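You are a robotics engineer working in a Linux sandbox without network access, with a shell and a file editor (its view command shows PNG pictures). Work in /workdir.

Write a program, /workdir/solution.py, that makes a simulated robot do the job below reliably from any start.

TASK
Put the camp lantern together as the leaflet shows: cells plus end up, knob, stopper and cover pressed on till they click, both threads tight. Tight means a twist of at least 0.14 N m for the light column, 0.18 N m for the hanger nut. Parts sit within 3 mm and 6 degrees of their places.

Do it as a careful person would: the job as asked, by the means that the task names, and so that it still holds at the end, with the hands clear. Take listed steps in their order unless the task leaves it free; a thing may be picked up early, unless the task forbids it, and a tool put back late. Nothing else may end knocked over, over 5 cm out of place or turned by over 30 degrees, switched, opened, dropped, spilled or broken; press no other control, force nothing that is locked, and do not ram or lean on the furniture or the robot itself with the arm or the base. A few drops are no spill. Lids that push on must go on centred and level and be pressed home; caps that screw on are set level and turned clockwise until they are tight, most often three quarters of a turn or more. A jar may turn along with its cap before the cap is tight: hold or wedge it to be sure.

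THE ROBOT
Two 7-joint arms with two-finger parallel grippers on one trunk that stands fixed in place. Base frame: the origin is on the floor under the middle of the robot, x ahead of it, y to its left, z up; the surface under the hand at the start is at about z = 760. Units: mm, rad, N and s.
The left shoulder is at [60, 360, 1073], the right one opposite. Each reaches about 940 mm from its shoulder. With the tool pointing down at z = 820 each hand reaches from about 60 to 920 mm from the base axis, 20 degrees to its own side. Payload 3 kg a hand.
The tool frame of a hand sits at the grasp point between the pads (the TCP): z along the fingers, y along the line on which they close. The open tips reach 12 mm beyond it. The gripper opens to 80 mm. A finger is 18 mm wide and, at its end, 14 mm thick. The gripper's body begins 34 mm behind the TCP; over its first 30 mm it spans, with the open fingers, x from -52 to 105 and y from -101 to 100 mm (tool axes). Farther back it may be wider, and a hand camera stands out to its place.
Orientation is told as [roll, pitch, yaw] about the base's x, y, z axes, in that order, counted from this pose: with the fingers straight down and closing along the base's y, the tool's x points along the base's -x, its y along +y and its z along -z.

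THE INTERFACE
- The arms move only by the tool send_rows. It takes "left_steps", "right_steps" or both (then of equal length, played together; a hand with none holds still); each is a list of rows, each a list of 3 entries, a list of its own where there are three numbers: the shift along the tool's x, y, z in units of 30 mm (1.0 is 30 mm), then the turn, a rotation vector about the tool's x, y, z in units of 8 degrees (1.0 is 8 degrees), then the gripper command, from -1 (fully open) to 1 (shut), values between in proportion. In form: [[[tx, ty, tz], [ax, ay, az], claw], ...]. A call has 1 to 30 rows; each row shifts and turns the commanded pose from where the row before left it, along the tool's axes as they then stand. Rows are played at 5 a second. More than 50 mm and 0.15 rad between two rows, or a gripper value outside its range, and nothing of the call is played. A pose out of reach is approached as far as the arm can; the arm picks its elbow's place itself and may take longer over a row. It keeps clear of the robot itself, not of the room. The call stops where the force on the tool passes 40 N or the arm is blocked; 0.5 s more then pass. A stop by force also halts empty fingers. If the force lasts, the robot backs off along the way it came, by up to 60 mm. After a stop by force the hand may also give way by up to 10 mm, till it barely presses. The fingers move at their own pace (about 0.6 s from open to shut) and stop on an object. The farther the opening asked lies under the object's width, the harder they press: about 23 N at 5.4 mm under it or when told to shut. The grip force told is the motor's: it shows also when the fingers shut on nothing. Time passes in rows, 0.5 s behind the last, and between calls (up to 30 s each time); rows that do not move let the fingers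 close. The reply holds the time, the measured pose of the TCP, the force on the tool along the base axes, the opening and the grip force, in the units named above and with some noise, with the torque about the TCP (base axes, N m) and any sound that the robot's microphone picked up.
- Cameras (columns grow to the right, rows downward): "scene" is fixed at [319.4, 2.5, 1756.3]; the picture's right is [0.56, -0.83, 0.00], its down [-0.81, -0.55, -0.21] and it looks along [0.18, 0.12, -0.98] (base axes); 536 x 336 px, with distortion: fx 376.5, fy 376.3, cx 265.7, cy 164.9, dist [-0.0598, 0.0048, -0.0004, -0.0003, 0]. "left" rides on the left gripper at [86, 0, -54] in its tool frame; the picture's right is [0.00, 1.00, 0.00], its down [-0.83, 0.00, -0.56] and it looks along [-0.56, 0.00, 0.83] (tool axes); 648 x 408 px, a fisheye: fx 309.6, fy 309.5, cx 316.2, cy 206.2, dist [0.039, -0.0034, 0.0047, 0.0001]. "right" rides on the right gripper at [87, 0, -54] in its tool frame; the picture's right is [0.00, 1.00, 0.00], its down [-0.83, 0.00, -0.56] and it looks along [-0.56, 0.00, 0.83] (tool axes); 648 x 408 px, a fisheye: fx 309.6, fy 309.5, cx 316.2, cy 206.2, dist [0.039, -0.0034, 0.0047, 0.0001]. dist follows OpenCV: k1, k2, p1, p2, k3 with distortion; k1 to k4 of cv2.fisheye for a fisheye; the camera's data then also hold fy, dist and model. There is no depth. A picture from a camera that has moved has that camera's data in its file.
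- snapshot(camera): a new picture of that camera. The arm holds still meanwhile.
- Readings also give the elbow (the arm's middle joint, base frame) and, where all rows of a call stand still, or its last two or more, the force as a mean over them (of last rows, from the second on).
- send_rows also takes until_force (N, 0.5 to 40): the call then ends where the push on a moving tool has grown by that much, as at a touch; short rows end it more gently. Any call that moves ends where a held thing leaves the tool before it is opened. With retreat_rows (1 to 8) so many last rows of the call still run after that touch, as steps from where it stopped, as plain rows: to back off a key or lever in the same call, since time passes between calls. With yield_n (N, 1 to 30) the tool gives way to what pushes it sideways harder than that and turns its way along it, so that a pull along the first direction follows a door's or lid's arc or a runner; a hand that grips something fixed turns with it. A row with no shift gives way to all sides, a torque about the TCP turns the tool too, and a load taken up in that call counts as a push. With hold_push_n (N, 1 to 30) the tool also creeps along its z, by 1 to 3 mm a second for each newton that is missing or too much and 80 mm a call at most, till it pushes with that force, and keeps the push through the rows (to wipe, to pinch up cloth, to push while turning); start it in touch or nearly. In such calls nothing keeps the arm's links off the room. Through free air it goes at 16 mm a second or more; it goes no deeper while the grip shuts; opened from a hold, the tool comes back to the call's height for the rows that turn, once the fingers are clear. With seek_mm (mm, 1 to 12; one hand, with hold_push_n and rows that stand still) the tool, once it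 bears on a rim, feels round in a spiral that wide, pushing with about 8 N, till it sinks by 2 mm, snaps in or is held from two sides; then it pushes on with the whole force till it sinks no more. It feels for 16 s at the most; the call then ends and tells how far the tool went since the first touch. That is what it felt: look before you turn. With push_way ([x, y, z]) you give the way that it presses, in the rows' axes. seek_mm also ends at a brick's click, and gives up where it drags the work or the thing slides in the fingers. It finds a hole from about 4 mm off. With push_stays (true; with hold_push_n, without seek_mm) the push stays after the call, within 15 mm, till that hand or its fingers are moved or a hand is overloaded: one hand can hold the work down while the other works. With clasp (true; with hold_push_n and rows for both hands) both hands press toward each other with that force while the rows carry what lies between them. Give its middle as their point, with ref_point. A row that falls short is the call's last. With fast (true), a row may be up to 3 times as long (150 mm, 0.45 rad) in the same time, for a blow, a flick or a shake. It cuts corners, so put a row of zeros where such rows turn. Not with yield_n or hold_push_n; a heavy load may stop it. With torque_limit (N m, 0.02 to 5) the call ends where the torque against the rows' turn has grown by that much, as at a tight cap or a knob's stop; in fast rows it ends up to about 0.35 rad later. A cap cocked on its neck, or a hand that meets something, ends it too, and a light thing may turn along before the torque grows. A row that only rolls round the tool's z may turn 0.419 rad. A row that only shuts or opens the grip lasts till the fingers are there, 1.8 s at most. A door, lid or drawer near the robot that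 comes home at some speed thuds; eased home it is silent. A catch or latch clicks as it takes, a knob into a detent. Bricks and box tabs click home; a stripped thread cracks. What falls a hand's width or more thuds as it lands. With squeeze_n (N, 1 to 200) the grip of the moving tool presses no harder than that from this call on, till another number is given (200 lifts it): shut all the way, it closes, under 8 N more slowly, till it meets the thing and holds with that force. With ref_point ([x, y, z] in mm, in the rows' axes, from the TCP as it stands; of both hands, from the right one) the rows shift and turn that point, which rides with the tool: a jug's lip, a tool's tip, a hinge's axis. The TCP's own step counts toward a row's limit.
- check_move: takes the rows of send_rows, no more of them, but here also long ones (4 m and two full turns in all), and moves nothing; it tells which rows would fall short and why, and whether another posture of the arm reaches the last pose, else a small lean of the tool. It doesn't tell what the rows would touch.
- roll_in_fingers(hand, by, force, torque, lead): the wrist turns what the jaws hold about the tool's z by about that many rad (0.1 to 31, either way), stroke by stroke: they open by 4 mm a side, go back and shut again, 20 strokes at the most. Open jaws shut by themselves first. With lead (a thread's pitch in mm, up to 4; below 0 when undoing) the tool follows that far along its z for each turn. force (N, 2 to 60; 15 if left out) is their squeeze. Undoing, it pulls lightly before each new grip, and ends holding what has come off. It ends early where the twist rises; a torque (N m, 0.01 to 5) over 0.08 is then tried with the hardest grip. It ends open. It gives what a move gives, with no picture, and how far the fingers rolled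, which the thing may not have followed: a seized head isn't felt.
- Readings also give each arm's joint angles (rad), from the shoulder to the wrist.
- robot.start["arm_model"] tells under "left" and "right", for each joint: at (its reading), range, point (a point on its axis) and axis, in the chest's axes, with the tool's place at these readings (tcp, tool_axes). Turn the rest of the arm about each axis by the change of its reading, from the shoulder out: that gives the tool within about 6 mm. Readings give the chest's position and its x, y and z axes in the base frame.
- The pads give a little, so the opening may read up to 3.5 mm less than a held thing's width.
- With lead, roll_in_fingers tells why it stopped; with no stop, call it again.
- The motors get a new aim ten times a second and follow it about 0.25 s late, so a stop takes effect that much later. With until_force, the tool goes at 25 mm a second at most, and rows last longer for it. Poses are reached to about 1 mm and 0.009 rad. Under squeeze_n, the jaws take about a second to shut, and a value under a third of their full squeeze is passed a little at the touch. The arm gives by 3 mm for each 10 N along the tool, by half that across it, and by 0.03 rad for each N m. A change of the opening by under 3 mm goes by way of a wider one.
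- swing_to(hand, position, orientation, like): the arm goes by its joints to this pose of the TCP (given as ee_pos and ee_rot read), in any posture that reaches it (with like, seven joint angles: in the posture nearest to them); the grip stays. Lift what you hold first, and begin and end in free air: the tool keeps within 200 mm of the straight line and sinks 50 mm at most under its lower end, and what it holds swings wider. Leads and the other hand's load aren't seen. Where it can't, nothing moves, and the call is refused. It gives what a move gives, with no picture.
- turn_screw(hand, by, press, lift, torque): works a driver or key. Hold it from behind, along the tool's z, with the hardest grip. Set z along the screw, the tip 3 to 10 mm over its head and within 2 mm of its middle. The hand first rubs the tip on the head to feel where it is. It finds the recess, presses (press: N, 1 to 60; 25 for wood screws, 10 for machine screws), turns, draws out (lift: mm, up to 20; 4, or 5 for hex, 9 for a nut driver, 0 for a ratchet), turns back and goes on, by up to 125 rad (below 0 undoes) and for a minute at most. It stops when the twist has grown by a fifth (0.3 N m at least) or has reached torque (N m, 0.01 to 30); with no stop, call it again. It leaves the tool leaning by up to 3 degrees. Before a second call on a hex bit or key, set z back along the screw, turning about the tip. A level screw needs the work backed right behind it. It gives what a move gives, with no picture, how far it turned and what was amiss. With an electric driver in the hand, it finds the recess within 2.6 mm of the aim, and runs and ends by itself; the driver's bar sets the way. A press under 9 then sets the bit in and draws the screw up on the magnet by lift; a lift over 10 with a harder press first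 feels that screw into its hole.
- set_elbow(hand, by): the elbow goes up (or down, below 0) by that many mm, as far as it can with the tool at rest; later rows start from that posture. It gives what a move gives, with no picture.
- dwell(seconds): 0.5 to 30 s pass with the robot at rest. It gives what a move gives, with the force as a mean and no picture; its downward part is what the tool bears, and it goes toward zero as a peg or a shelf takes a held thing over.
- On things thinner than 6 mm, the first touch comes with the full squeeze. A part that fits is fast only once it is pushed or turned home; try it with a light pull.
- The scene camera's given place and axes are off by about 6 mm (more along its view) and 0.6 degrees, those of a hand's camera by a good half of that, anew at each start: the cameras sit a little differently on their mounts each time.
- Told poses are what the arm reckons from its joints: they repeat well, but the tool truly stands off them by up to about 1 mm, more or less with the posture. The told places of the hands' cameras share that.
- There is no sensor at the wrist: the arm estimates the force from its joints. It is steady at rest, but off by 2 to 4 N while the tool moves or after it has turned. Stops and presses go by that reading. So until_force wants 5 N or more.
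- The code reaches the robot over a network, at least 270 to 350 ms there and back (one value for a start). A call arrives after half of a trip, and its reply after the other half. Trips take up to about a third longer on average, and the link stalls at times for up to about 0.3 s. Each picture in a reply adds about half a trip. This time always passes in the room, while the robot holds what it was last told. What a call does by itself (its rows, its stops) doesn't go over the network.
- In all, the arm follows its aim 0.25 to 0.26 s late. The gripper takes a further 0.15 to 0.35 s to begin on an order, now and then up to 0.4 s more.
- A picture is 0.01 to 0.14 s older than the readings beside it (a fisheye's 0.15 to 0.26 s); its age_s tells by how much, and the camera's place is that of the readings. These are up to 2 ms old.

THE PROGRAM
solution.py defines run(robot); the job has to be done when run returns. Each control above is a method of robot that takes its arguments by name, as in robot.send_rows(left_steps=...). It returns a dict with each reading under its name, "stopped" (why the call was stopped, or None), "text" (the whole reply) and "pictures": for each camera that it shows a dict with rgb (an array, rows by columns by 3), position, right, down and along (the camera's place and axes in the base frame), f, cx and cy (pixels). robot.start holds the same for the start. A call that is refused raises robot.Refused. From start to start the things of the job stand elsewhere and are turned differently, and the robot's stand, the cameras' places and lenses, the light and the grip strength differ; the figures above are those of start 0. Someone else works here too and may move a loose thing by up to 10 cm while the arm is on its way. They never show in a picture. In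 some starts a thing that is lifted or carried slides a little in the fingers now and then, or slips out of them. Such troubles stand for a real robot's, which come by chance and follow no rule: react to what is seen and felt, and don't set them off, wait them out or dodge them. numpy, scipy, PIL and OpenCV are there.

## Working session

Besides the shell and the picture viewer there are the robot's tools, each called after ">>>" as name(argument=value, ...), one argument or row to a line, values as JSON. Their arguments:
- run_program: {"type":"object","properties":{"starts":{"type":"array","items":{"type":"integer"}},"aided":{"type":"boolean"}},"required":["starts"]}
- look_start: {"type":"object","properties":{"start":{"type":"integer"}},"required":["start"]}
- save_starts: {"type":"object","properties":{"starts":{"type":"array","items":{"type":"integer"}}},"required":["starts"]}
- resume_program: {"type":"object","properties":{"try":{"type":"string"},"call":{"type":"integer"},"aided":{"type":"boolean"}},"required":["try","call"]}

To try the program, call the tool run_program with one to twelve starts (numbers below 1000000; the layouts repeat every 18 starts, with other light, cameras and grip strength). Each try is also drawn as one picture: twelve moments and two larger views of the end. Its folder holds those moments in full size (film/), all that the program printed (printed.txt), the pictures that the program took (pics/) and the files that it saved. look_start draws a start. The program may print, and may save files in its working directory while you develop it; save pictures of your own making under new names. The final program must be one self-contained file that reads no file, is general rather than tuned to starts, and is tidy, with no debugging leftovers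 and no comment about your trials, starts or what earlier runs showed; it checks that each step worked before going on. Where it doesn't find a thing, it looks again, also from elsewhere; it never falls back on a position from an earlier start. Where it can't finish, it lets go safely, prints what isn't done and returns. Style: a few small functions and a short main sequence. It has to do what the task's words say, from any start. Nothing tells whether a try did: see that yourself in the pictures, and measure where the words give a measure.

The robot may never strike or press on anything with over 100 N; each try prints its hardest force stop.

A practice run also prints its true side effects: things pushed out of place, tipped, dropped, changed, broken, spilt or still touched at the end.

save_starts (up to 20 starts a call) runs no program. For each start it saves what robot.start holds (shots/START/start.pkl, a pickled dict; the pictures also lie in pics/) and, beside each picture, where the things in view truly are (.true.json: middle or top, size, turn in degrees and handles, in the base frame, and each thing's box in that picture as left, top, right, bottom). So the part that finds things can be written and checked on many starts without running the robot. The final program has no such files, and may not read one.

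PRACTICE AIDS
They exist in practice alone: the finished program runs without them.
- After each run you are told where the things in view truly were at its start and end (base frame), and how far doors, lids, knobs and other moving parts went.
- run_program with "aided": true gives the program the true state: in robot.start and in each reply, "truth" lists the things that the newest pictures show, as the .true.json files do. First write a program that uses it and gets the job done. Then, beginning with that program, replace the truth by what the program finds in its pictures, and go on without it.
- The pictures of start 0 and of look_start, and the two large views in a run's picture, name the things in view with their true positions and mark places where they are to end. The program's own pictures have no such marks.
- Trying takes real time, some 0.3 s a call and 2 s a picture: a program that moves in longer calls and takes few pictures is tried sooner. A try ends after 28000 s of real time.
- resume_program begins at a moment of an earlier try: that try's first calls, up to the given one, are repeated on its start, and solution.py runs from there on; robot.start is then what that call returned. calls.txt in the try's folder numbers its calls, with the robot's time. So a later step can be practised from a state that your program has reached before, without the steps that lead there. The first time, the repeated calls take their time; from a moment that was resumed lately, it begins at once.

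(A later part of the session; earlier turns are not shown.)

```bash
cd /workdir; ls; cat build.sh; cat wrap.py; cat solution.py; wc -l src/*
```

```text
__pycache__
b56.pkl
build.sh
d0000_hold_rod.pkl
d0000_track.pkl
det.py
det.sh
dev.py
e1.py
e2.py
e3.py
e4.py
edit.py
ex.py
exp.py
found
h1.pkl
h2.pkl
lantern.py
lg.sh
lib0.py
m0left.pkl
m1.py
m2.py
m3.py
m4.py
m5.py
m56.pkl
mont.py
mounts.pkl
o1.txt
o2.txt
o3.txt
o4.txt
par.sh
pics
queue.txt
rods.pkl
runs
shots
solution.py
solution_cap.py
src
src_bak1
src_bak2
src_bak3
src_bak4
src_bak5
src_bak6
start0
survey.txt
t1.py
t10.py
t11.py
t12.py
t13.py
t14.py
t15.py
t16.py
t17.py
t18.py
t19.py
t2.py
t20.py
t21.py
t22.py
t23.py
t24.py
t25.py
t26.py
t27.py
t28.py
t29.py
t3.py
t30.py
t31.py
t32.py
t33.py
t34.py
t35.py
t36.py
t37.py
t38.py
t39.py
t4.py
t40.py
t41.py
t42.py
t43.py
t44.py
t45.py
t46.py
t47.py
t48.py
t49.py
t5.py
t6.py
t7.py
t8.py
t9.py
v
vis0.py
wrap.py
#!/bin/bash
cd /workdir; cat src/[a-z]_*.py | sed -e :a -e '/^\n*$/{$d;N;ba' -e '}' > lantern.py
"""dev wrapper: logs what lantern.py does"""
import sys,time,pickle,os,functools,copy; sys.path.insert(0,'/workdir')
import numpy as np
import lantern as L
from lantern import *
np.set_printoptions(suppress=True,precision=1,linewidth=200)
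NAMES={'lantern base':'base','purple cell':'cell','frosted globe':'globe','guard rod':'rod','lantern roof':'roof','dimmer knob':'knob','port stopper':'stopper','battery cover':'cover','light column':'column','hanger nut':'nut'}
S=dict(t=0,n=0,truth=[],dump=0,text='')
def pp(T): return f'{np.round(T[:3,3],1)} y{bearing(T[:2,0]):.1f} l{lean_of(T):.1f}'
def note(*a):
    with open('log.txt','a') as f: print(*a,file=f)
def log(*a): note(f'[{S["n"]} {S["t"]:.0f}s]',*a)
class Enough(Exception): pass
def said(*a):
    print(f'[{S["n"]} {S["t"]:.0f}s]',*a,flush=True);log(*a)
    S['troubles']=S.get('troubles',0)+str(a[0]).startswith('Trouble')
    if S['troubles']>=S.get('most',4): raise Enough
L.print=said
class Spy:
    def __init__(s,r): s.r=r;s.start=r.start;s.Refused=r.Refused
    def __getattr__(s,k):
        def call(**kw):
            x=getattr(s.r,k)(**kw);S['n']+=1;S['t']=x.get('time',S['t'])
            if k=='snapshot': S['truth']=x.get('truth',[])
            else: S['text']=x['text'];S['last']=x
            if x.get('heard'): log('   HEARD',x['heard'])
            if x.get('stopped') and 'until_force' not in kw: log('   STOPPED',x['stopped'])
            if 'out of reach' in x['text']: log('   OUT OF REACH',re.findall('[^.\n]*out of reach[^\n]*',x['text'])[0][:260],[np.round(x[h+'_joint angles'],2).tolist() for h in ('left','right') if h+'_steps' in kw],[x[h+'_ee_pos'] for h in ('left','right') if h+'_steps' in kw])
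            return x
        return call
def true_of(part):
    c=[t for t in S['truth'] if NAMES.get(t['name'])==part.name]
    if not c: return ''
    m=apply(part.pose,[0,-16,19]) if part.name=='base' else apply(part.pose,[0,0,17]) if part.name=='nut' else part.middle
    t=min(c,key=lambda t:norm(t['centre']-m));return f'| err {m-t["centre"]} yaw {t["yaw"]} tilt {t["tilt"]}'
def dump(tag,*things):
    S['dump']+=1;pickle.dump(things,open(f'd{S["n"]:04d}_{tag}.pkl','wb'))
def _get(v): d=dict(v.__dict__);d['rgb']=v.rgb.astype(np.uint8);return d
def _set(v,d): v.__dict__.update(d);v.rgb=v.rgb.astype(np.float32)
View.__getstate__=_get;View.__setstate__=_set
def _aget(a): d=dict(a.__dict__);d['robot']=None;return d
Arm.__getstate__=_aget
def _bget(b):
    d=dict(b.__dict__);d['first']=Record([],[]);d['ground']=(d['ground']-700).clip(0,255).astype(np.uint8);return d
def _bset(b,d): b.__dict__.update(d);b.ground=b.ground.astype(np.float32)+700
Bench.__getstate__=_bget;Bench.__setstate__=_bset
def hook(name,before=None,after=None):
    f=getattr(L,name)
    @functools.wraps(f)
    def g(*a,**k):
        t0=time.process_time();x=before(*a,**k) if before else None
        r=f(*a,**k)
        if after: after(r,x,time.process_time()-t0,*a,**k)
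        return r
    setattr(L,name,g)
last={'ev':-1}
hook('evidence',after=lambda r,x,t,*a,**k:last.update(ev=r))
hook('refit',after=lambda r,x,t,*a,**k:last.update(fit=r))
hook('fit_mount',after=lambda r,x,t,sh,p,vs:log('mount',step_of(vs[0].mount).round(2).tolist(),'support %.2f'%r.support,len(vs)))
def stock(r,x,t,b,vs,names):
    log('stock',r,'%.0fs cpu'%t)
    if 'rod' in names:
        dump('stock',b,vs)
        for p in b.parts(): note('      ',p.name,pp(p.pose),'%.2f'%getattr(p,'rated',0))
hook('take_stock',after=stock)
import fcntl,ctypes
_stock=L.take_stock
def gated(*a):
    while True:
        for k in (0,1):
            with open(f'/tmp/gate{k}','w') as f:
                try: fcntl.flock(f,fcntl.LOCK_EX|fcntl.LOCK_NB)
                except OSError: continue
                try: return _stock(*a)
                finally: ctypes.CDLL(None).malloc_trim(0)
        os.system('sleep 1')
L.take_stock=gated
_find=Scan.find
def find(s,*a):
    r=_find(s,*a)
    for q,p in r: p.rated=q
    return r
Scan.find=find
hook('plan_drawing',after=lambda r,x,t,b:log('drawing',r.arm and (r.arm.side,r.well,r.move,pp(dragged(b.lantern.pose,r.well,r.move)[-1])),'%.1f'%r.cost))
def nm(r,x,t,b,step):
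    log(f'=== step {b.done} {step.name}: {r.part.name} {pp(r.part.pose)} {r.arm.side} tilt {lean_of(r.grip@FINGERS_DOWN):.0f} -> {pp(r.goal)} cost {r.cost:.1f} ({t:.0f}s)');dump('plan',b)
hook('next_move',after=nm)
def mb(b,p,vs): dump('measure_'+p.name,b,p,vs);return p.pose.copy()
hook('measure',mb,lambda r,x,t,b,p,vs:log('  measure',p.name,pp(p.pose),'moved',step_of(inv(x)@p.pose),'ev %.2f'%last['ev'],true_of(p)))
def tb(b,vs): dump('track',b,vs);return b.lantern.pose.copy()
hook('track',tb,lambda r,x,t,b,vs:log('  track',pp(b.lantern.pose),'moved',step_of(inv(x)@b.lantern.pose),'sup %.2f'%last['fit'].support,true_of(b.lantern)))
def hb(b,a,v,**k): dump('hold_'+a.part.name,b,a,v);return a.held.copy()
def ha(r,x,t,b,a,v,**k):
    q=Part(a.part.name,a.part.shape,a.pose@a.held)
    log('  hold',a.part.name,'tip moved',(a.held-x)[:3,3],'turn',step_of(a.held@inv(x))[3:],'sup %.2f'%last['fit'].support,'w',a.width,true_of(q))
hook('check_hold',hb,ha)
hook('line_up',after=lambda r,x,t,a,seat,h:log('  lined',offset(a,seat)))
_feel=Arm.feel
def feel(a,goal,force,stride=5.0):
    r=_feel(a,goal,force,stride);log('  feel',force,'free' if r else 'TOUCH','short',(a.pose-goal)[:3,3],'F',np.array(S['last'][a.side+'_ft_force']));return r
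Arm.feel=feel
hook('click',after=lambda r,x,t,b,a,*k:log('  click',r,'push',a.push))
hook('mean_twist',after=lambda r,x,t,a:log('  twist %.3f'%r,'wrist %.0f'%a.wrist,'N',S['last'][a.side+'_finger_force'],'push',a.push))
def ib(b,a,v): dump('inspect',b,a,v);return LEAFLET[b.done-1]
def ia(r,step,t,b,a,v):
    q=Part(step.name,SHAPES[step.name],b.lantern.pose@step.seat@shift(z=r))
    log('  inspect',step.name,'height %.1f'%r,'ev %.2f'%last['ev'],'sup %.2f'%last['fit'].support,true_of(q))
hook('inspect',ib,ia)
def sb(b): log('=== screw');dump('screw',b)
hook('screw',sb)
def pb(b): log('=== press_home');dump('press',b)
hook('press_home',pb)
hook('confirm',after=lambda r,x,t,b,p:log('  confirm',p.name,r))
import random
FORCED={}
_play=Arm.play;_fit=L.fit
def play(a,steps,**o):
    if S.get('drop') and a.part and len(steps)>4:
        S['drop']=False;k=S['rnd'].randint(2,min(len(steps),27)-1)
        rows=[[(s[:3]/30).tolist(),(s[3:]/8).tolist(),1.0 if i<k-2 else 1-opening_for(a.part.name)/40] for i,s in enumerate(steps[:k+3])]
        a.note(a.robot.send_rows(**{a.side+'_steps':rows}));log('FORCED DROP',a.part.name,'row',k,'of',len(steps),pp(a.pose@a.held));steps=[np.zeros(6)]*5
    return _play(a,steps,**o)
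Arm.play=play
def fit_(b,plan,step):
    if b.done in S.get('forced',[]): S['forced'].remove(b.done);S['drop']=True
    try: return _fit(b,plan,step)
    finally: S['drop']=False
L.fit=fit_
def force():
    s=int(os.getcwd().split('start')[-1]) if 'start' in os.getcwd() else 0
    S['rnd']=random.Random(s);S['forced']=list(FORCED.get(s,[]))
def run(robot):
    force()
    try: L.run(Spy(robot))
    except Enough: print('given up')
    log('end','cpu %.0f'%time.process_time())
import sys; sys.path.insert(0,'/workdir')
import wrap
from wrap import run
wrap.S['most']=9
wrap.FORCED.update({111:[3],115:[1],114:[10],103:[9],113:[14],100:[0],106:[4],110:[11],101:[7],104:[13]})
   89 src/a_head.py
  194 src/b_shapes.py
  160 src/c_view.py
  140 src/d_arm.py
  371 src/e_scan.py
  259 src/f_plan.py
  304 src/g_bench.py
  271 src/h_work.py
   76 src/i_main.py
 1864 total
```

```bash
cd /workdir; cat src/a_head.py src/d_arm.py src/f_plan.py
```

```text
"""Put the camp lantern together as its leaflet shows.

The hand cameras find each part and fit a solid model to its edges. Grasps are chosen so
that the hand clears everything around, every part is measured again in the fingers above
its place, and every step is checked by feel and by sight before the next one begins.
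Lengths are in mm, angles in degrees, poses are 4 x 4 matrices in the robot's base frame.
"""
import re
from collections import namedtuple
from contextlib import suppress
from functools import lru_cache
from itertools import product

import cv2
import numpy as np
from numpy.linalg import inv, norm
from scipy import ndimage
from scipy.spatial.transform import Rotation


class Trouble(Exception):
    """A step did not work out."""


class Stopped(Trouble):
    """A hand did not get to where it was sent."""


# ---------------------------------------------------------------- poses

UP = np.array([0.0, 0.0, 1.0])


def shift(x=0.0, y=0.0, z=0.0):
    pose = np.eye(4)
    pose[:3, 3] = x, y, z
    return pose


def turn(x=0.0, y=0.0, z=0.0):
    """The pose that is turned by this rotation vector."""
    pose = np.eye(4)
    pose[:3, :3] = Rotation.from_rotvec([x, y, z], degrees=True).as_matrix()
    return pose


def nudge(step):
    """The pose for a step of three shifts and three turns."""
    return shift(*step[:3]) @ turn(*step[3:])


def step_of(pose):
    return np.r_[pose[:3, 3], Rotation.from_matrix(pose[:3, :3]).as_rotvec(degrees=True)]


def steps_along(poses):
    return [step_of(inv(here) @ there) for here, there in zip(poses, poses[1:])]


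def apply(pose, points):
    """Points carried by a pose, or by each of a stack of poses."""
    moved = np.asarray(points, float) @ np.swapaxes(pose[..., :3, :3], -1, -2)
    return moved + (pose[:3, 3] if pose.ndim == 2 else pose[:, None, :3, 3])


def place_of(pose):
    return pose[..., :3, 3].copy()


def unit(vectors):
    return vectors / (norm(vectors, axis=-1, keepdims=True) + 1e-9)


def bearing(vector):
    return np.degrees(np.arctan2(vector[..., 1], vector[..., 0]))


def wrap(angle, period=360.0):
    return (angle + period / 2) % period - period / 2


def lean_of(pose):
    """The angle between the z axis of a pose and the vertical."""
    return np.degrees(np.arccos(np.clip(pose[..., 2, 2], -1, 1)))


FINGERS_DOWN = turn(y=180)


# ---------------------------------------------------------------- the arms

FULL_GRIP = 200


class Arm:
    """An arm with its hand and its camera. `part` is what it holds, `held` the pose of that in the tool frame."""

    def __init__(self, robot, side, sounds):
        self.robot, self.side, self.sounds, self.sign = robot, side, sounds, {"left": 1, "right": -1}[side]
        self.shoulder = np.array([60.0, 360.0 * self.sign, 1073.0])
        self.rest = shift(330, 560 * self.sign, 1100) @ FINGERS_DOWN
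        self.mount, self.calibrated, self.failed = np.eye(4), False, []
        self.claw, self.part, self.held = -1.0, None, None
        self.note(robot.start)
        self.posture = self.joints

    def note(self, reply):
        def reading(name):
            return reply[f"{self.side}_{name}"]
        angles = Rotation.from_euler("xyz", reading("ee_rot")).as_rotvec(degrees=True)
        self.pose = shift(*reading("ee_pos")) @ turn(*angles) @ FINGERS_DOWN
        self.width, self.push, self.twist = reading("width"), reading("ft_force")[2], reading("ft_torque")[2]
        self.joints = list(reading("joint angles"))
        self.wrist = self.sign * (np.degrees(self.joints[6]) + 45)
        self.halted = bool(reply["stopped"]) or "out of reach" in reply["text"]
        self.sounds += re.findall("snap|pop", str(reply.get("heard")))

    def holds(self, part):
        return self.width > 0.55 * KINDS[part.name].width - 2

    def easy_heading(self, place):
        """The heading of the tool at which the wrist is in the middle of its range."""
        return bearing(place - self.shoulder) - 45 * self.sign

    def roll(self, pose):
        """How far the wrist is turned from the middle of its range."""
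        return wrap(heading_of(pose) - self.easy_heading(place_of(pose)))

    def split(self, pose):
        """A pose as six numbers that can be blended: place, lean, and heading within the wrist's range."""
        lean = unit(np.cross(-UP, pose[:3, 2])) * lean_of(pose @ FINGERS_DOWN)
        return np.r_[place_of(pose), lean[:2], self.easy_heading(place_of(pose)) + self.roll(pose)]

    def strain(self, pose):
        """How near a pose is to the limits of arm and wrist: 0 is easy, 1 is out of reach."""
        x, y, z = (inv(pose) @ np.r_[self.shoulder, 1]).T[:3]
        stretch = np.hypot(np.hypot(x, y) - 88, z + 207)
        across = -self.sign * pose[..., 1, 3] / 380
        return np.max([(stretch - 600) / 112, (330 - stretch) / 110, (abs(self.roll(pose)) - 90) / 60, across], 0).clip(0)

    def effort(self, *poses):
        """The cost of reaching all these poses: more near one that has failed, infinite out of reach."""
        strain = np.max([self.strain(pose) for pose in poses], 0)
        misses = sum(norm((poses[0] - failed)[..., :3, :] * [60, 60, 60, 1], axis=(-2, -1)) < 30 for failed in self.failed)
        return np.where(strain < 0.93, 4 * strain ** 3 + 5 * misses, np.inf)

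    def path(self, start, goal, stride):
        """The poses on the way to a goal, a row apart."""
        first, way = self.split(start), self.split(goal) - self.split(start)
        count = int(max(norm(way[:3]) / stride, (norm(way[3:5]) + abs(way[5])) / 8.4)) + 1
        blends = first + np.outer(np.arange(1, count + 1) / count, way)
        return [shift(*blend[:3]) @ turn(*blend[3:5]) @ turn(z=blend[5]) @ FINGERS_DOWN for blend in blends]

    def play(self, steps, **options):
        """Play steps in the tool frame as rows, in as many calls as it takes. False if they were stopped."""
        rows = [[(step[:3] / 30).tolist(), (step[3:] / 8).tolist(), self.claw] for step in steps]
        for first in range(0, len(rows), 30):
            try:
                self.note(self.robot.send_rows(**{self.side + "_steps": rows[first:first + 30]}, **options))
            except self.robot.Refused as refusal:
                raise Trouble(f"a move was refused: {refusal}") from refusal
            if self.part and self.claw > 0.9 and not self.holds(self.part):
                lost, self.part = self.part, None
                lost.slipped = self.pose @ self.held
                raise Trouble(f"the {lost.name} has left the fingers")
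            if self.halted:
                return False
        return True

    def feel(self, goal, force, stride=5.0):
        """Move toward a goal till the push grows by a force. True if it got there untouched."""
        return self.play(steps_along([self.pose] + self.path(self.pose, goal, stride)), until_force=force)

    def move(self, *goals, stride=48.0, settle=0):
        """Move through free air, and stand for some rows."""
        poses = [self.pose]
        for goal in goals:
            poses += self.path(poses[-1], goal, stride)
        if not self.play(steps_along(poses + poses[-1:] * settle)):
            self.failed.append(goals[-1])
            raise Stopped(f"the {self.side} hand was stopped on its way")

    def rise(self, height, stride=30.0):
        self.move(shift(z=height) @ self.pose, stride=stride)

    @property
    def wound(self):
        """Whether the forearm or the upper arm has rolled over, so that a joint may come to its end."""
        return abs(self.joints[4]) > 1.6 or max(abs(self.joints[0]), abs(self.joints[2])) > 2.5

    def unwind(self):
        """If need be, rise and swing back by the joints into the posture that the arm began in."""
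        for place in ([680, 330 * self.sign, 1150], place_of(self.rest).tolist()):
            if self.wound:
                with suppress(Stopped):
                    self.rise(max(self.rest[2, 3] - self.pose[2, 3], 0))
                with suppress(self.robot.Refused):
                    self.note(self.robot.swing_to(hand=self.side, position=place, orientation=[0, 0, 0], like=self.posture))

    def spin(self, angle, pace=23.5):
        """Turn clockwise about the tool's own axis, by so many degrees a row."""
        count = int(abs(angle) / pace) + 1
        self.play([np.array([0, 0, 0, 0, 0, angle / count])] * count)

    def stand(self, count=1, **options):
        self.play([np.zeros(6)] * count, **options)

    def open(self, width):
        self.claw = 1 - min(width, 80) / 40
        self.stand()

    def shut(self, force=FULL_GRIP):
        self.claw = 1.0
        self.stand(3, squeeze_n=force)

    def look(self):
        self.stand()
        picture = self.robot.snapshot(camera=self.side)["pictures"][self.side]
        return View(picture, self.mount, [(gripper(self.width), self.pose)])


def heading_of(tool):
    m = tool @ FINGERS_DOWN
    return np.degrees(np.arctan2(m[..., 1, 0] - m[..., 0, 1], m[..., 0, 0] + m[..., 1, 1]))


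def sight(point, heading, pitch, distance):
    """The pose of the tool from which its camera looks at a point."""
    return shift(*point) @ turn(z=heading) @ turn(y=pitch) @ FINGERS_DOWN @ shift(*np.array([0.56, 0, -0.83]) * distance - CAMERA)
# ---------------------------------------------------------------- choosing the moves

# The part, the arm, the tool's pose in the part's frame, the pose that the part is to get, and how awkward it all is.
Plan = namedtuple("Plan", "part arm grip goal cost")
NO_PLAN = Plan(None, None, None, None, np.inf)
MOST_LEAN = 50


class Relief:
    """The height of everything on the bench."""

    def __init__(self, ground, parts):
        heights = np.maximum(ground, heights_of(parts))
        self.grown = {margin: grown(heights, margin) for margin in (2, 7, 18)}

    def rise(self, poses, points, margin):
        """How far points, carried by each of the poses, would have to rise to clear all within a margin."""
        points = apply(poses, points)
        return (self.grown[margin][cell_of(points)] - points[..., 2]).max(-1)

    def crowding(self, poses, opening):
        """How tight a place each of these poses is for the hand: infinite where it does not fit."""
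        cost = np.where(lean_of(poses @ FINGERS_DOWN) < MOST_LEAN, 0.0, np.inf)
        for margin, room, weight in ((2, 0.4, 1e9), (7, 5, 0.2), (18, 10, 0.05)):
            fits = cost < 1e3
            cost[fits] += weight * (self.rise(poses[fits], hand_points(opening), margin) + room).clip(0, 12)
        return np.where(cost < 1e3, cost, np.inf)


def opening_for(name):
    return KINDS[name].width + (8 if name in ("knob", "stopper") else 11)


def setbacks(name, tilt, upright):
    """How far the grasp point may stay back from a part's axis, and the cost of that: the fingertips must get well round it."""
    if upright or tilt == 180:
        return [(back, back / 7) for back in ((3.5, 7) if tilt % 180 else (0,))]
    sine, cosine, enough = np.sin(np.radians(tilt)), abs(np.cos(np.radians(tilt))), min(KINDS[name].width / 2 - 1, 8)
    backs = {depth: 12 - (depth - 9.2 * cosine) / sine for depth in (12, 8, 6, 4)}
    return [(back, back / 14 + 0.8 * max(enough - depth, 0)) for depth, back in backs.items() if back < 17]


@lru_cache(maxsize=None)
def grips_of(name, upright):
    """Poses of the tool at which it can hold a part, in the part's frame, and how awkward each is."""
    kind, options = KINDS[name], []
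    tilts = (0, 10, 20, 30, 40, 48) if upright else (30, 40, 48, 60, 75, 90, 105, 120, 135, 150, 180)
    for (rank, height), tilt, side in product(enumerate(kind.grips[:1 if upright else None]), tilts, (1, -1)):
        for back, cost in setbacks(name, tilt, upright):
            grip = shift(z=height) @ turn(y=side * tilt) @ FINGERS_DOWN @ shift(z=-back)
            points = apply(grip, hand_points(opening_for(name)))
            if (side > 0 or tilt % 180) and depth_in(SHAPES[name].solids + SHAPES[name].bulk, points).max() < -1.5:
                spins = range(0, 360, 15 if upright and name != "stopper" else 90)
                options += [(turn(z=spin) @ grip, cost + tilt / 8 * upright + rank / 4) for spin in spins]
                if upright:
                    break
    return tuple(map(np.array, zip(*options)))


def hover_pose(name, tool, lift):
    """From where the hand's camera sees both a held part and its place: a wide part is held aside."""
    hover = shift(z=lift) @ tool
    hover[..., :2, 3] -= 70 * unit(tool[..., :2, 0]) * (name in ("cover", "roof"))
    return hover


def choose_plan(bench, part, goals, lift, most_tilt=180, penalty=lambda tools: 0):
    """The least awkward way to take a part and bring it to one of the goals, coming from so high above."""
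    relief, opening = bench.relief(but=part), opening_for(part.name)
    grips, costs = grips_of(part.name, part.upright)
    usable = (lean_of(grips @ FINGERS_DOWN) < most_tilt + 1) & (abs((part.pose @ grips)[:, 2, 1]) < 0.3)
    grips, tools = grips[usable], part.pose @ grips[usable]
    costs = costs[usable] + relief.crowding(tools, opening)
    options = [(cost + 0.6 * (arm is not bench.working), arm, grip) for arm in bench.arms
               for grip, cost in zip(grips, costs + arm.effort(tools, shift(z=70) @ tools))]
    best, unsteady = NO_PLAN, np.where(lean_of(goals) < 45, lean_of(goals) / 6, 0)
    for cost, arm, grip in sorted(options, key=lambda option: option[0]):
        if cost >= best.cost - 0.5:
            break
        tools = goals @ grip
        total = cost + unsteady + penalty(tools) + arm.effort(tools, hover_pose(part.name, tools, lift))
        total[total < best.cost] += relief.crowding(tools[total < best.cost], opening)
        if total.min() < best.cost:
            best = Plan(part, arm, grip, goals[total.argmin()], total.min())
    return best


def lift_for(bench, step):
    """How far above its seat a part is clear of the lantern."""
    return height_of(bench.lantern.shape) + 15 - step.seat[2, 3]


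def plan_fitting(bench, step):
    """The best way to take a part for a step straight to its seat."""
    lantern, mouth = bench.lantern, apply(step.seat, (step.guide + 10) * UP)

    def blindness(tools):
        """Column and globe must not hide a rod's hole from the camera."""
        eyes = apply(inv(lantern.pose) @ tools, [CAMERA])[:, 0]
        return 12 * screened(lantern.shape.solids, mouth, eyes, 6) if step.name == "rod" else 0

    seats = np.array([lantern.pose @ step.seat @ turn(z=spin) for spin in range(0, 360, KINDS[step.name].period)])
    parts = [part for part in bench.loose if part.name == step.name and (part.upright or part.name == "rod")]
    most_tilt = 0 if step.hold == "thread" else 180
    plans = [choose_plan(bench, part, seats, lift_for(bench, step), most_tilt, blindness) for part in parts]
    return min([NO_PLAN, *plans], key=lambda plan: plan.cost)


def free_spots(bench, part, shunned):
    """A few bare places on the mat for a part, well away from other things and from the shunned points."""
    things = (np.maximum(bench.ground, heights_of(bench.parts(but=part))) > MAT + 1) | bench.racks
    radius = norm(apply(part.pose, hull_of(part.shape))[:, :2] - part.middle[:2], axis=1).max()
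    places, spots = floor_plan(MAT), []
    score = distance_from(things).clip(0, 70 + radius)
    score -= sum((170 - norm(places[..., :2] - point[:2], axis=2)).clip(0) for point in shunned) / 2
    score[distance_from(things | ~bench.mat) < radius + 15] = -np.inf
    while len(spots) < 4 and np.isfinite(score.max()):
        spots.append(places.reshape(-1, 3)[score.argmax()])
        score[norm(places - spots[-1], axis=2) < 70] = -np.inf
    return spots


def plans_aside(bench, part, shunned):
    """Ways to stand a part on a free spot, and for a fallen one also ways to lay it there."""
    tips = [np.eye(4)]
    if not part.upright and height_of(part.shape) < 30:
        tips += [turn(*lean) for lean in ((12, 0), (-12, 0), (0, 12), (0, -12))]
    groups = [[turn(z=spin) @ resting(part.shape, tip) for tip in tips for spin in range(0, 360, 45)]]
    if not part.upright:
        groups += [[pose] for pose in attitudes(part.name, part.shape, False)[::9] if lean_of(pose) < 135]
    spots = free_spots(bench, part, shunned)
    plans = [choose_plan(bench, part, np.array([shift(*spot) @ pose for spot in spots for pose in group]), 60)
             for group in groups if spots]
    return [plan for plan in plans if plan.arm]


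def look_ahead(bench, step, depth):
    """The first move of the cheapest way to a step, with up to `depth` things set elsewhere before it."""
    wanted = [part for part in bench.loose if part.name == step.name]
    best = plan_fitting(bench, step)
    best = best._replace(cost=min(best.cost, 40 if any(part.upright for part in wanted) else 80))
    busy = [place_of(bench.lantern.pose @ step.seat)] + [part.middle for part in wanted]
    for part in bench.loose if depth else ():
        if min(norm((part.middle - point)[:2]) for point in busy) < 130 + part.shape.solids[0].a:
            for aside in plans_aside(bench, part, [point for point in busy if norm(point - part.middle) > 1]):
                cost, pose = aside.cost / 2 + (7 if part.name == "rod" else 4), part.pose
                if cost < best.cost:
                    part.pose = straightened(part.shape, aside.goal)
                    cost += look_ahead(bench, step, depth - 1).cost
                    part.pose = pose
                    best = aside._replace(cost=cost) if cost < best.cost else best
    return best


def next_move(bench, step, most_depth=3):
    """The plan for a step, or for a move that makes way for it. Of a fallen rod, the handier end is taken for the top."""
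    if not any(part.name == step.name for part in bench.loose):
        raise Trouble(f"no {step.name} is in sight")
    for rod in [part for part in bench.loose if part.name == step.name == "rod" and not part.upright]:
        cost = look_ahead(bench, step, 1).cost
        rod.turn_over()
        if look_ahead(bench, step, 1).cost > cost:
            rod.turn_over()
    for depth, good_enough in enumerate((9, 24, 80, 80)[:most_depth + 1]):
        plan = look_ahead(bench, step, depth)
        if plan.arm and plan.cost < good_enough:
            break
    return plan


# The arm, the tool's pose in the base's frame, the point of the base that it moves, by how much, and how awkward it all is.
Drag = namedtuple("Drag", "arm hook point move cost")
# Poses of the tool, seen from a well, with the edge of one open fingertip sunk into it so that it pulls toward -x.
HOOKS = [turn(z=skew) @ shift(-3.5, 0, 34.5) @ turn(y=-25) @ shift(9, aside, 12) @ turn(z=flip) @ FINGERS_DOWN
         for skew in (0, -20, 20) for aside in (-47, 47) for flip in (0, 180)]
# The walls of the base that can be pushed, facing +x, and poses of the tool with both fingertips a small gap before them.
WALLS = [turn(z=spin) @ shift(46, 0, 26) for spin in (0, 90, 180)] + [turn(z=270) @ shift(78, 0, 17)]
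PUSH_GAP, PUSH_OPENING = 5, 45
PROPS = np.array([shift(PUSH_GAP) @ turn(y=lean) @ shift(9.2, 0, 12) @ turn(z=flip) @ FINGERS_DOWN
                  for lean in (12, 24, 30, 34, 38, 45) for flip in (0, 180)])


def dragged(pose, well, move):
    """The poses of the base while one of its wells is drawn along a straight line. It swings after that like a trailer."""
    way = [pose]
    for _ in range(8):
        point = apply(way[-1], well)
        lever = point - apply(way[-1], (0, -8, 0))
        spin = np.degrees(np.cross(lever, move / 8)[2] / (lever @ lever + 62 ** 2))
        way.append(shift(*point + move / 8) @ turn(z=spin) @ shift(*-point) @ way[-1])
    return np.array(way)


def site_cost(bench, pose):
    """How awkward the work will be with the base at this pose."""
    relief = Relief(bench.ground, [Part("base", bench.lantern.shape, pose), *bench.loose])
    cost = sum(max(0, 125 - norm((part.middle - place_of(pose))[:2])) / 15 for part in bench.loose if part.name == "rod")
    for step in LEAFLET[:2]:
        grips, costs = grips_of(step.name, True)
        tools = pose @ step.seat @ grips
        costs = costs + relief.crowding(tools, opening_for(step.name))
        cost += min(12, *((costs + arm.effort(tools)).min() for arm in bench.arms))
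    top = place_of(pose) + 250 * UP
    return cost + min(30, *(3 * arm.effort(shift(*top) @ turn(z=arm.easy_heading(top)) @ FINGERS_DOWN) for arm in bench.arms))


def room_along(bench, parts, way):
    """How far the base stays from these parts and the other things at each pose of a way. Off the mat it has no room."""
    things = (np.maximum(bench.ground, heights_of(parts)) > MAT + 1) | bench.racks
    bottom = cell_of(apply(way, hull_of(SHAPES["base"]) * [1, 1, 0]))
    room = distance_from(things)[bottom].min(1)
    room[-1] *= bench.mat[bottom][-1].all()
    return room


def plan_drawing(bench):
    """A way to draw the base over bare mat to a place where the work is much easier, if there is one."""
    base, relief = bench.lantern, bench.relief(but=bench.lantern)
    best = Drag(None, None, None, None, site_cost(bench, base.pose) - 3)
    for well, length, course in product(np.c_[WELLS, np.zeros(4)], (50, 90, 130), range(-40, 41, 20)):
        move = apply(turn(z=course), (-length, 0, 0))
        way = dragged(base.pose, well, move)
        room = room_along(bench, bench.loose, way)
        if move @ base.pose[:3, :3] @ well < 0 or room.min() < min(room[0] - 2, 12) or room[-1] < 12:
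            continue
        site = site_cost(bench, way[-1]) + abs(wrap(bearing(way[-1, :2, 0]) - bearing(base.pose[:2, 0]))) / 30
        for hook, arm in product(HOOKS, bench.arms) if site < best.cost else ():
            tools = np.array([shift(*apply(pose, well)) @ turn(z=course) @ hook for pose in way])
            cost = site + (arm.effort(tools) + relief.crowding(tools, 80)).max() / 2 + abs(wrap(heading_of(hook), 180)) / 40
            if cost < best.cost:
                best = Drag(arm, inv(base.pose) @ tools[0], well, move, cost)
    return best


def plan_pushing(bench, step):
    """A way to push the lantern over bare mat, clear of a part for a step that has fallen too near it."""
    lantern, start, best = bench.lantern, bench.lantern.pose, Drag(None, None, None, None, np.inf)
    others = [part for part in bench.loose if part.name != step.name or part.upright]
    before, around = bench.relief(), bench.relief(but=lantern)
    for wall, length in product(WALLS, (40, 65, 100)):
        move = -length * (start @ wall)[:3, 0]
        way = np.array([shift(*share * move) @ start for share in np.linspace(0, 1, 9)])
        room, tools = room_along(bench, others, way), way[:, None] @ wall @ PROPS
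        tight = np.max([before.crowding(tools[0], PUSH_OPENING), *(around.crowding(row, PUSH_OPENING) for row in tools)], 0)
        costs = np.array([tight + arm.effort(*tools) for arm in bench.arms]) / 2 + length / 30
        if room.min() < min(room[0] - 2, 6) or room[-1] < 4 or costs.min() >= best.cost:
            continue
        lantern.pose = way[-1]
        plan = next_move(bench, step, 2)
        lantern.pose = start
        cost = costs.min() + plan.cost + site_cost(bench, way[-1]) / 2
        if plan.arm and cost < best.cost:
            side, prop = np.unravel_index(costs.argmin(), costs.shape)
            best = Drag(bench.arms[side], wall @ PROPS[prop], place_of(wall), move, cost)
    if not best.arm:
        raise Trouble(f"there is no way to fit the {step.name}")
    return best
```

```bash
cd /workdir; cat src/h_work.py src/i_main.py
```

```text
# ---------------------------------------------------------------- the work

THREAD_TRAVEL, STROKE = 4.2, 285
# How high a threaded part is held, the twist that counts as tight (N m), and a grip (N) that slips at well over that.
THREADS = {"column": (69, 0.14, 24), "nut": (19, 0.18, 27)}
# Where to aim in turn, along and across the camera's line of sight, while a part does not find its guide.
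AIMS = ((0, 0), (1, 0), (-1, 0), (0, 1), (0, -1), (2, 0), (-2, 0), (1.2, 1.2), (-1.2, -1.2), (1.2, -1.2), (-1.2, 1.2))
# The parts by which the lantern can be pressed together.
PRESSERS = ("knob", "stopper", "cover", "globe", "roof")


def take(bench, plan):
    """Look at a part from two sides, grip it and lift it. False if the look shows that the plan must change.
    To get round a part that lies, the fingertips go right down to the bench."""
    arm, part, opening = plan.arm, plan.part, opening_for(plan.part.name)
    tool = part.pose @ plan.grip
    side = -np.sign(arm.roll(tool) or 1)
    views = peek(bench, arm, part.middle, heading_of(tool) + side * np.array([65, -65, 95, -95, 40, -40]), subject=part)
    if not part.upright:
        views += peek(bench, arm, part.middle, bearing(part.pose[:2, 2]) + np.array([0, 180, 25, 205, -25, 155]), -20, subject=part)
    height = max(bench.relief().rise(tool, hand_points(width), 18) for width in (80, 10)) + 20
    travel(bench, arm, shift(z=height) @ tool)
    measure(bench, part, views + [arm.look()])
    tool, turned = part.pose @ plan.grip, norm(step_of(inv(tool) @ part.pose @ plan.grip)[3:])
    if turned > 20 or not np.isfinite(bench.relief(but=part).crowding(tool[None], opening)[0] + arm.effort(tool)):
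        return False
    arm.claw = 1 - opening / 40
    arm.move(shift(z=height - 8) @ tool)
    arm.move(shift(z=height - 12) @ tool)
    if not arm.feel(shift(z=0 if part.upright else -2.5) @ tool, 9) and arm.pose[2, 3] > tool[2, 3] + 3:
        arm.failed.append(tool)
        raise Trouble(f"the hand met something on its way to the {part.name}")
    if not part.upright and (arm.halted or arm.push > 2.5):
        arm.rise(0.3 * max(arm.push, 0) + 0.5)
    arm.shut()
    if not arm.holds(part):
        bench.ghosts.append(part)
        raise Trouble(f"the fingers found no {part.name}")
    arm.part = part
    arm.held = nudge(step_of(inv(arm.pose) @ tool) * [1, 0, 1, 0, 1, 0]) @ inv(plan.grip)
    arm.rise(24, stride=8)
    return True


def offset(arm, seat):
    """Where the held part is, seen from its seat."""
    return place_of(inv(seat) @ arm.pose @ arm.held)


def line_up(arm, seat, height):
    """Bring the held part to rest just so high over its seat."""
    for more in (2, 1, 0.5, 0):
        arm.move(seat @ shift(z=height + more) @ inv(arm.held), stride=10, settle=3)
        if norm(offset(arm, seat)[:2]) < 0.3:
            break


def enter(bench, arm, step, sight_in):
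    """Lower the held part into its guide. If it lands on the rim, look again and aim a little aside.
    Only a short part can feel round for the way in: a long one would swing in the fingers."""
    depth = {"click": 0.5, "weight": -1.2, "thread": THREAD_TRAVEL + 0.2}[step.hold]
    short = norm(place_of(arm.held)) < 35

    def is_in():
        return offset(arm, seat)[2] < max(depth, 0) + 1.8 or step.hold == "click" and bench.snapped

    for aim in AIMS[:3 if short else None]:
        seat = shift(*apply(turn(z=heading_of(arm.pose)), (*aim, 0))) @ sight_in()
        line_up(arm, seat, step.guide + 1.5)
        for force in (5, 8):
            arm.feel(seat @ shift(z=depth) @ inv(arm.held), force, stride=4)
            if is_in():
                return
        if short:
            arm.stand(2, hold_push_n=6, seek_mm=4, push_way=(-arm.pose[2, :3]).tolist())
            if is_in():
                return
        arm.rise(step.guide + 5 - offset(arm, seat)[2], stride=8)
    arm.failed.append(seat @ inv(arm.held))
    raise Trouble(f"the {arm.part.name} does not go in")


def click(bench, arm):
    """Press till the catch is heard, then ease off to a light push. If it does not take, try again from higher up."""
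    for _ in range(3):
        for _ in range(8):
            if not bench.snapped and arm.push < 18:
                arm.rise(-1.5, stride=5)
        arm.rise(0.3 * max(arm.push - 3, -1))
        for _ in range(3):
            if bench.snapped:
                return True
            arm.rise(1.5, stride=5)
    return bench.snapped


def let_go(bench, arm, name):
    """Open the fingers, rise clear and look back."""
    arm.part = None
    arm.open(opening_for(name))
    clear = bench.relief().rise(arm.pose, hand_points(80), 18) + 30
    arm.move(shift(z=15) @ arm.pose, stride=8)
    arm.rise(max(clear, 70) - 15)
    arm.open(80)
    return arm.look()


def inspect(bench, arm, view):
    """How high over its seat the newest part is. If it is not there, it no longer counts as put in."""
    step, lantern, views = LEAFLET[bench.done - 1], bench.lantern, [view]
    shape, heights = SHAPES[step.name], np.outer(np.arange(-2, step.guide + 3, 0.5), [0, 0, 1, 0, 0, 0])
    for _ in range(2):
        track(bench, views)
        seat = lantern.pose @ step.seat
        screens = [(lantern_shape(LEAFLET[:bench.done - 1]).solids, lantern.pose), *screens_of(bench.loose)]
        pose = refit(shape, seat, views, seat, [0.5, 0.5, 2, 0.5, 0.5, 1], screens, Leap(seat, heights)).pose
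        if evidence(shape, pose, views, screens) > 0.1:
            return (inv(seat) @ pose)[2, 3]
        views += peek(bench, arm, place_of(seat), heading_of(arm.pose) + np.array([60, -60, 100, -100]))
    bench.count_in(-1)
    raise Trouble(f"the {step.name} is not in its place")


def fit(bench, plan, step):
    """Bring the held part to its seat, press it home if it clicks, let go and check it."""
    arm, part, lantern = plan.arm, plan.part, bench.lantern
    place, lift, views = inv(lantern.pose) @ plan.goal, lift_for(bench, step), []

    def sight_in():
        views.append(arm.look())
        check_hold(bench, arm, views[-1], knocked=len(views) > 2)
        track(bench, views[-2:])
        return lantern.pose @ place

    hover = hover_pose(part.name, plan.goal @ inv(arm.held), lift)
    extra = max(0, rise_needed(bench, arm, hover, 7) + 12)
    lift += extra
    travel(bench, arm, shift(z=extra) @ hover)
    seat = sight_in()
    arm.move(seat @ shift(z=lift) @ inv(arm.held), stride=25)
    arm.feel(seat @ shift(z=step.guide + 5) @ inv(arm.held), 9)
    if step.hold == "click":
        bench.sounds.clear()
    enter(bench, arm, step, sight_in)
    if step.hold == "click" and not click(bench, arm):
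        bench.sounds.clear()
        raise Trouble(f"the {part.name} does not click")
    if step.name in PRESSERS and bench.sprung:
        click(bench, arm)
    bench.loose.remove(part)
    bench.count_in(1)
    bench.grips[step.name] = arm, place @ plan.grip
    height = inspect(bench, arm, let_go(bench, arm, step.name))
    if height > 2.5 + THREAD_TRAVEL * bench.slack:
        print(f"The {part.name} is not home yet.")
        part.pose = lantern.pose @ place @ shift(z=height)
        bench.loose.append(part)
        bench.count_in(-1)


def revisit(bench, arm, name, grip):
    """Look at the lantern and bring the open fingers round one of its parts. `grip` is in the lantern's frame."""
    arm.claw = -1.0
    travel(bench, arm, shift(z=50) @ bench.lantern.pose @ grip)
    track(bench, [arm.look()])
    arm.open(opening_for(name))
    arm.held = inv(grip)
    if not arm.feel(shift(z=4) @ bench.lantern.pose @ grip, 9) and offset(arm, bench.lantern.pose)[2] > 7:
        raise Trouble(f"the hand met something on its way to the {name}")
    line_up(arm, bench.lantern.pose, -1)


def press_home(bench):
    """Press a catch that has sprung open till it clicks again."""
    name = [step.name for step in LEAFLET[:bench.done] if step.name in PRESSERS][-1]
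    arm, grip = bench.grips[name]
    revisit(bench, arm, name, grip)
    arm.shut(5)
    arm.shut()
    clicked = click(bench, arm)
    track(bench, [let_go(bench, arm, name)])
    if not clicked:
        raise Trouble(f"the catch under the {name} does not click")


def mean_twist(arm):
    """The mean twist on the wrist toward the end of a slow clockwise turn."""
    arm.spin(35, pace=4)
    return np.mean([(arm.spin(2.5), arm.twist)[1] for _ in range(12)])


def screw(bench):
    """Run the newest part down its thread with a grip so light that it slips at the end, then twist it tight, slowly.
    The wrist's own drag is measured over the same turn with open fingers."""
    step = LEAFLET[bench.done - 1]
    (height, needed, force), (arm, grip) = THREADS[step.name], bench.grips[step.name]
    revisit(bench, arm, step.name, step.seat @ shift(z=height) @ turn(z=heading_of(grip)) @ FINGERS_DOWN)

    def reach_back(wrist):
        arm.open(opening_for(step.name))
        arm.spin(arm.wrist - wrist)

    for strokes in (4, 0, 3):
        for _ in range(strokes):
            reach_back(145)
            arm.shut(4.5)
            arm.spin(STROKE)
        reach_back(95)
        idle = mean_twist(arm)
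        reach_back(95)
        arm.shut(4.5)
        arm.shut(force)
        arm.rise(-1.2)
        if tight := mean_twist(arm) - idle > 0.75 * needed:
            break
    if inspect(bench, arm, let_go(bench, arm, step.name)) > 2.5 + 3 * bench.sprung or not tight:
        raise Trouble(f"the {step.name} is not tight")
    bench.slack = False


def set_down(bench, arm, goal):
    """Set the held part down at a pose on the bench."""
    part = arm.part
    travel(bench, arm, shift(z=45) @ goal @ inv(arm.held))
    check_hold(bench, arm, arm.look())
    arm.move(shift(z=20) @ goal @ inv(arm.held), stride=15)
    arm.feel(shift(z=-4) @ goal @ inv(arm.held), 5, stride=3)
    part.pose = straightened(part.shape, arm.pose @ arm.held)
    return let_go(bench, arm, part.name)


def draw_base(bench, drag):
    """Set a fingertip into a well of the base and draw that to a better place."""
    arm, base = drag.arm, bench.lantern
    bench.drags += 1
    views = peek(bench, arm, base.middle, arm.easy_heading(base.middle) + np.array([0, 30, -30]), -12, 220)
    travel(bench, arm, shift(z=70) @ base.pose @ drag.hook)
    views.append(arm.look())
    base.pose = locate(base, views, screens_of(bench.loose), 7.5)
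    track(bench, views)
    arm.held = inv(drag.hook)
    arm.move(shift(z=14) @ base.pose @ drag.hook, stride=25)
    line_up(arm, base.pose, 7)
    arm.feel(shift(z=-3) @ base.pose @ drag.hook, 5, stride=2)
    start = shift(z=0.7) @ arm.pose
    if offset(arm, base.pose)[2] < 2:
        arm.feel(shift(*drag.move) @ start, 18)
    base.pose = dragged(base.pose, drag.point, place_of(arm.pose - start) * [1, 1, 0])[-1]
    arm.rise(80)
    track(bench, [arm.look()])


def push_lantern(bench, push):
    """Set both fingertips before a wall of the base and push the lantern along."""
    arm, lantern = push.arm, bench.lantern
    views = peek(bench, arm, lantern.middle, heading_of(lantern.pose @ push.hook) + np.array([0, 30, -30]), -12, 260)
    travel(bench, arm, shift(z=70) @ lantern.pose @ push.hook)
    track(bench, views + [arm.look()])
    tool = lantern.pose @ push.hook
    arm.open(PUSH_OPENING)
    if not arm.feel(tool, 9) and arm.pose[2, 3] > tool[2, 3] + 3:
        arm.failed.append(tool)
        raise Trouble("the hand met something on its way to the base")
    arm.feel(shift(*push.move + PUSH_GAP * unit(push.move)) @ tool, 20)
    arm.move(shift(*-PUSH_GAP * unit(push.move)) @ arm.pose)
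    lantern.pose = shift(*place_of(arm.pose - tool) * [1, 1, 0]) @ lantern.pose
    arm.rise(70)
    arm.open(80)
    track(bench, [arm.look()])


# ---------------------------------------------------------------- the job

def left_to_do(bench):
    return ([f"tighten the {LEAFLET[bench.done - 1].name}"] * bench.slack + ["press the catch home"] * bench.sprung
            + [f"put in the {step.name}" for step in LEAFLET[bench.done:]])


def advance(bench):
    """Make one move toward the finished lantern. Round the bare column, the cover is pressed home with the globe."""
    if bench.slack:
        return screw(bench)
    if bench.sprung and LEAFLET[bench.done - 1].name != "column":
        return press_home(bench)
    if bench.done == 0 and bench.drags < 4 and (drag := plan_drawing(bench)).arm:
        return draw_base(bench, drag)
    step = LEAFLET[bench.done]
    plan = next_move(bench, step)
    if not plan.arm:
        return push_lantern(bench, plan_pushing(bench, step))
    if not take(bench, plan):
        return
    if norm(place_of(plan.goal - bench.lantern.pose @ step.seat)) < 1:
        fit(bench, plan, step)
    else:
        measure(bench, plan.part, [set_down(bench, plan.arm, plan.goal)])


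def put_away(bench, arm):
    """Set the held part down where it came from, or else on a free spot."""
    part = arm.part
    spots = free_spots(bench, part, [place_of(bench.lantern.pose)])
    goals = np.array([part.pose] + [shift(*spot) @ turn(z=spin) for spot in spots for spin in range(0, 360, 45)])
    tools = goals @ inv(arm.held)
    costs = arm.effort(tools) + bench.relief(but=part).crowding(tools, opening_for(part.name))
    costs[0] = 50 if bench.racks[cell_of(part.middle)] or part.pose[2, 3] > MAT + 20 else 0
    set_down(bench, arm, goals[costs.argmin()])


def back_off(bench):
    """Put away what a hand holds, and lift both hands clear."""
    for arm in bench.arms:
        with suppress(Trouble):
            if arm.part:
                put_away(bench, arm)
        with suppress(Trouble):
            if arm.part:
                arm.feel(shift(z=-300) @ arm.pose, 6)
            arm.part = None
            arm.open(arm.width + 8)
            fly(bench, arm, arm.rest)


def work(bench):
    """Go on till all is done. After any trouble, clear the hands and look everything over anew."""
    troubles, known = [], False
    for _ in range(4 * len(LEAFLET)):
        try:
            if not known:
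                survey(bench)
                known = True
            advance(bench)
        except Trouble as trouble:
            print(f"Trouble: {trouble}.")
            troubles, known = troubles + [(bench.done, str(trouble))], False
            back_off(bench)
            if len(troubles) > 11 or troubles.count(troubles[-1]) > 3:
                return
        if not left_to_do(bench):
            return


def run(robot):
    bench = Bench(robot)
    work(bench)
    back_off(bench)
    print("Not done: " + ", ".join(left_to_do(bench)) if left_to_do(bench) else "The lantern is put together.")
```

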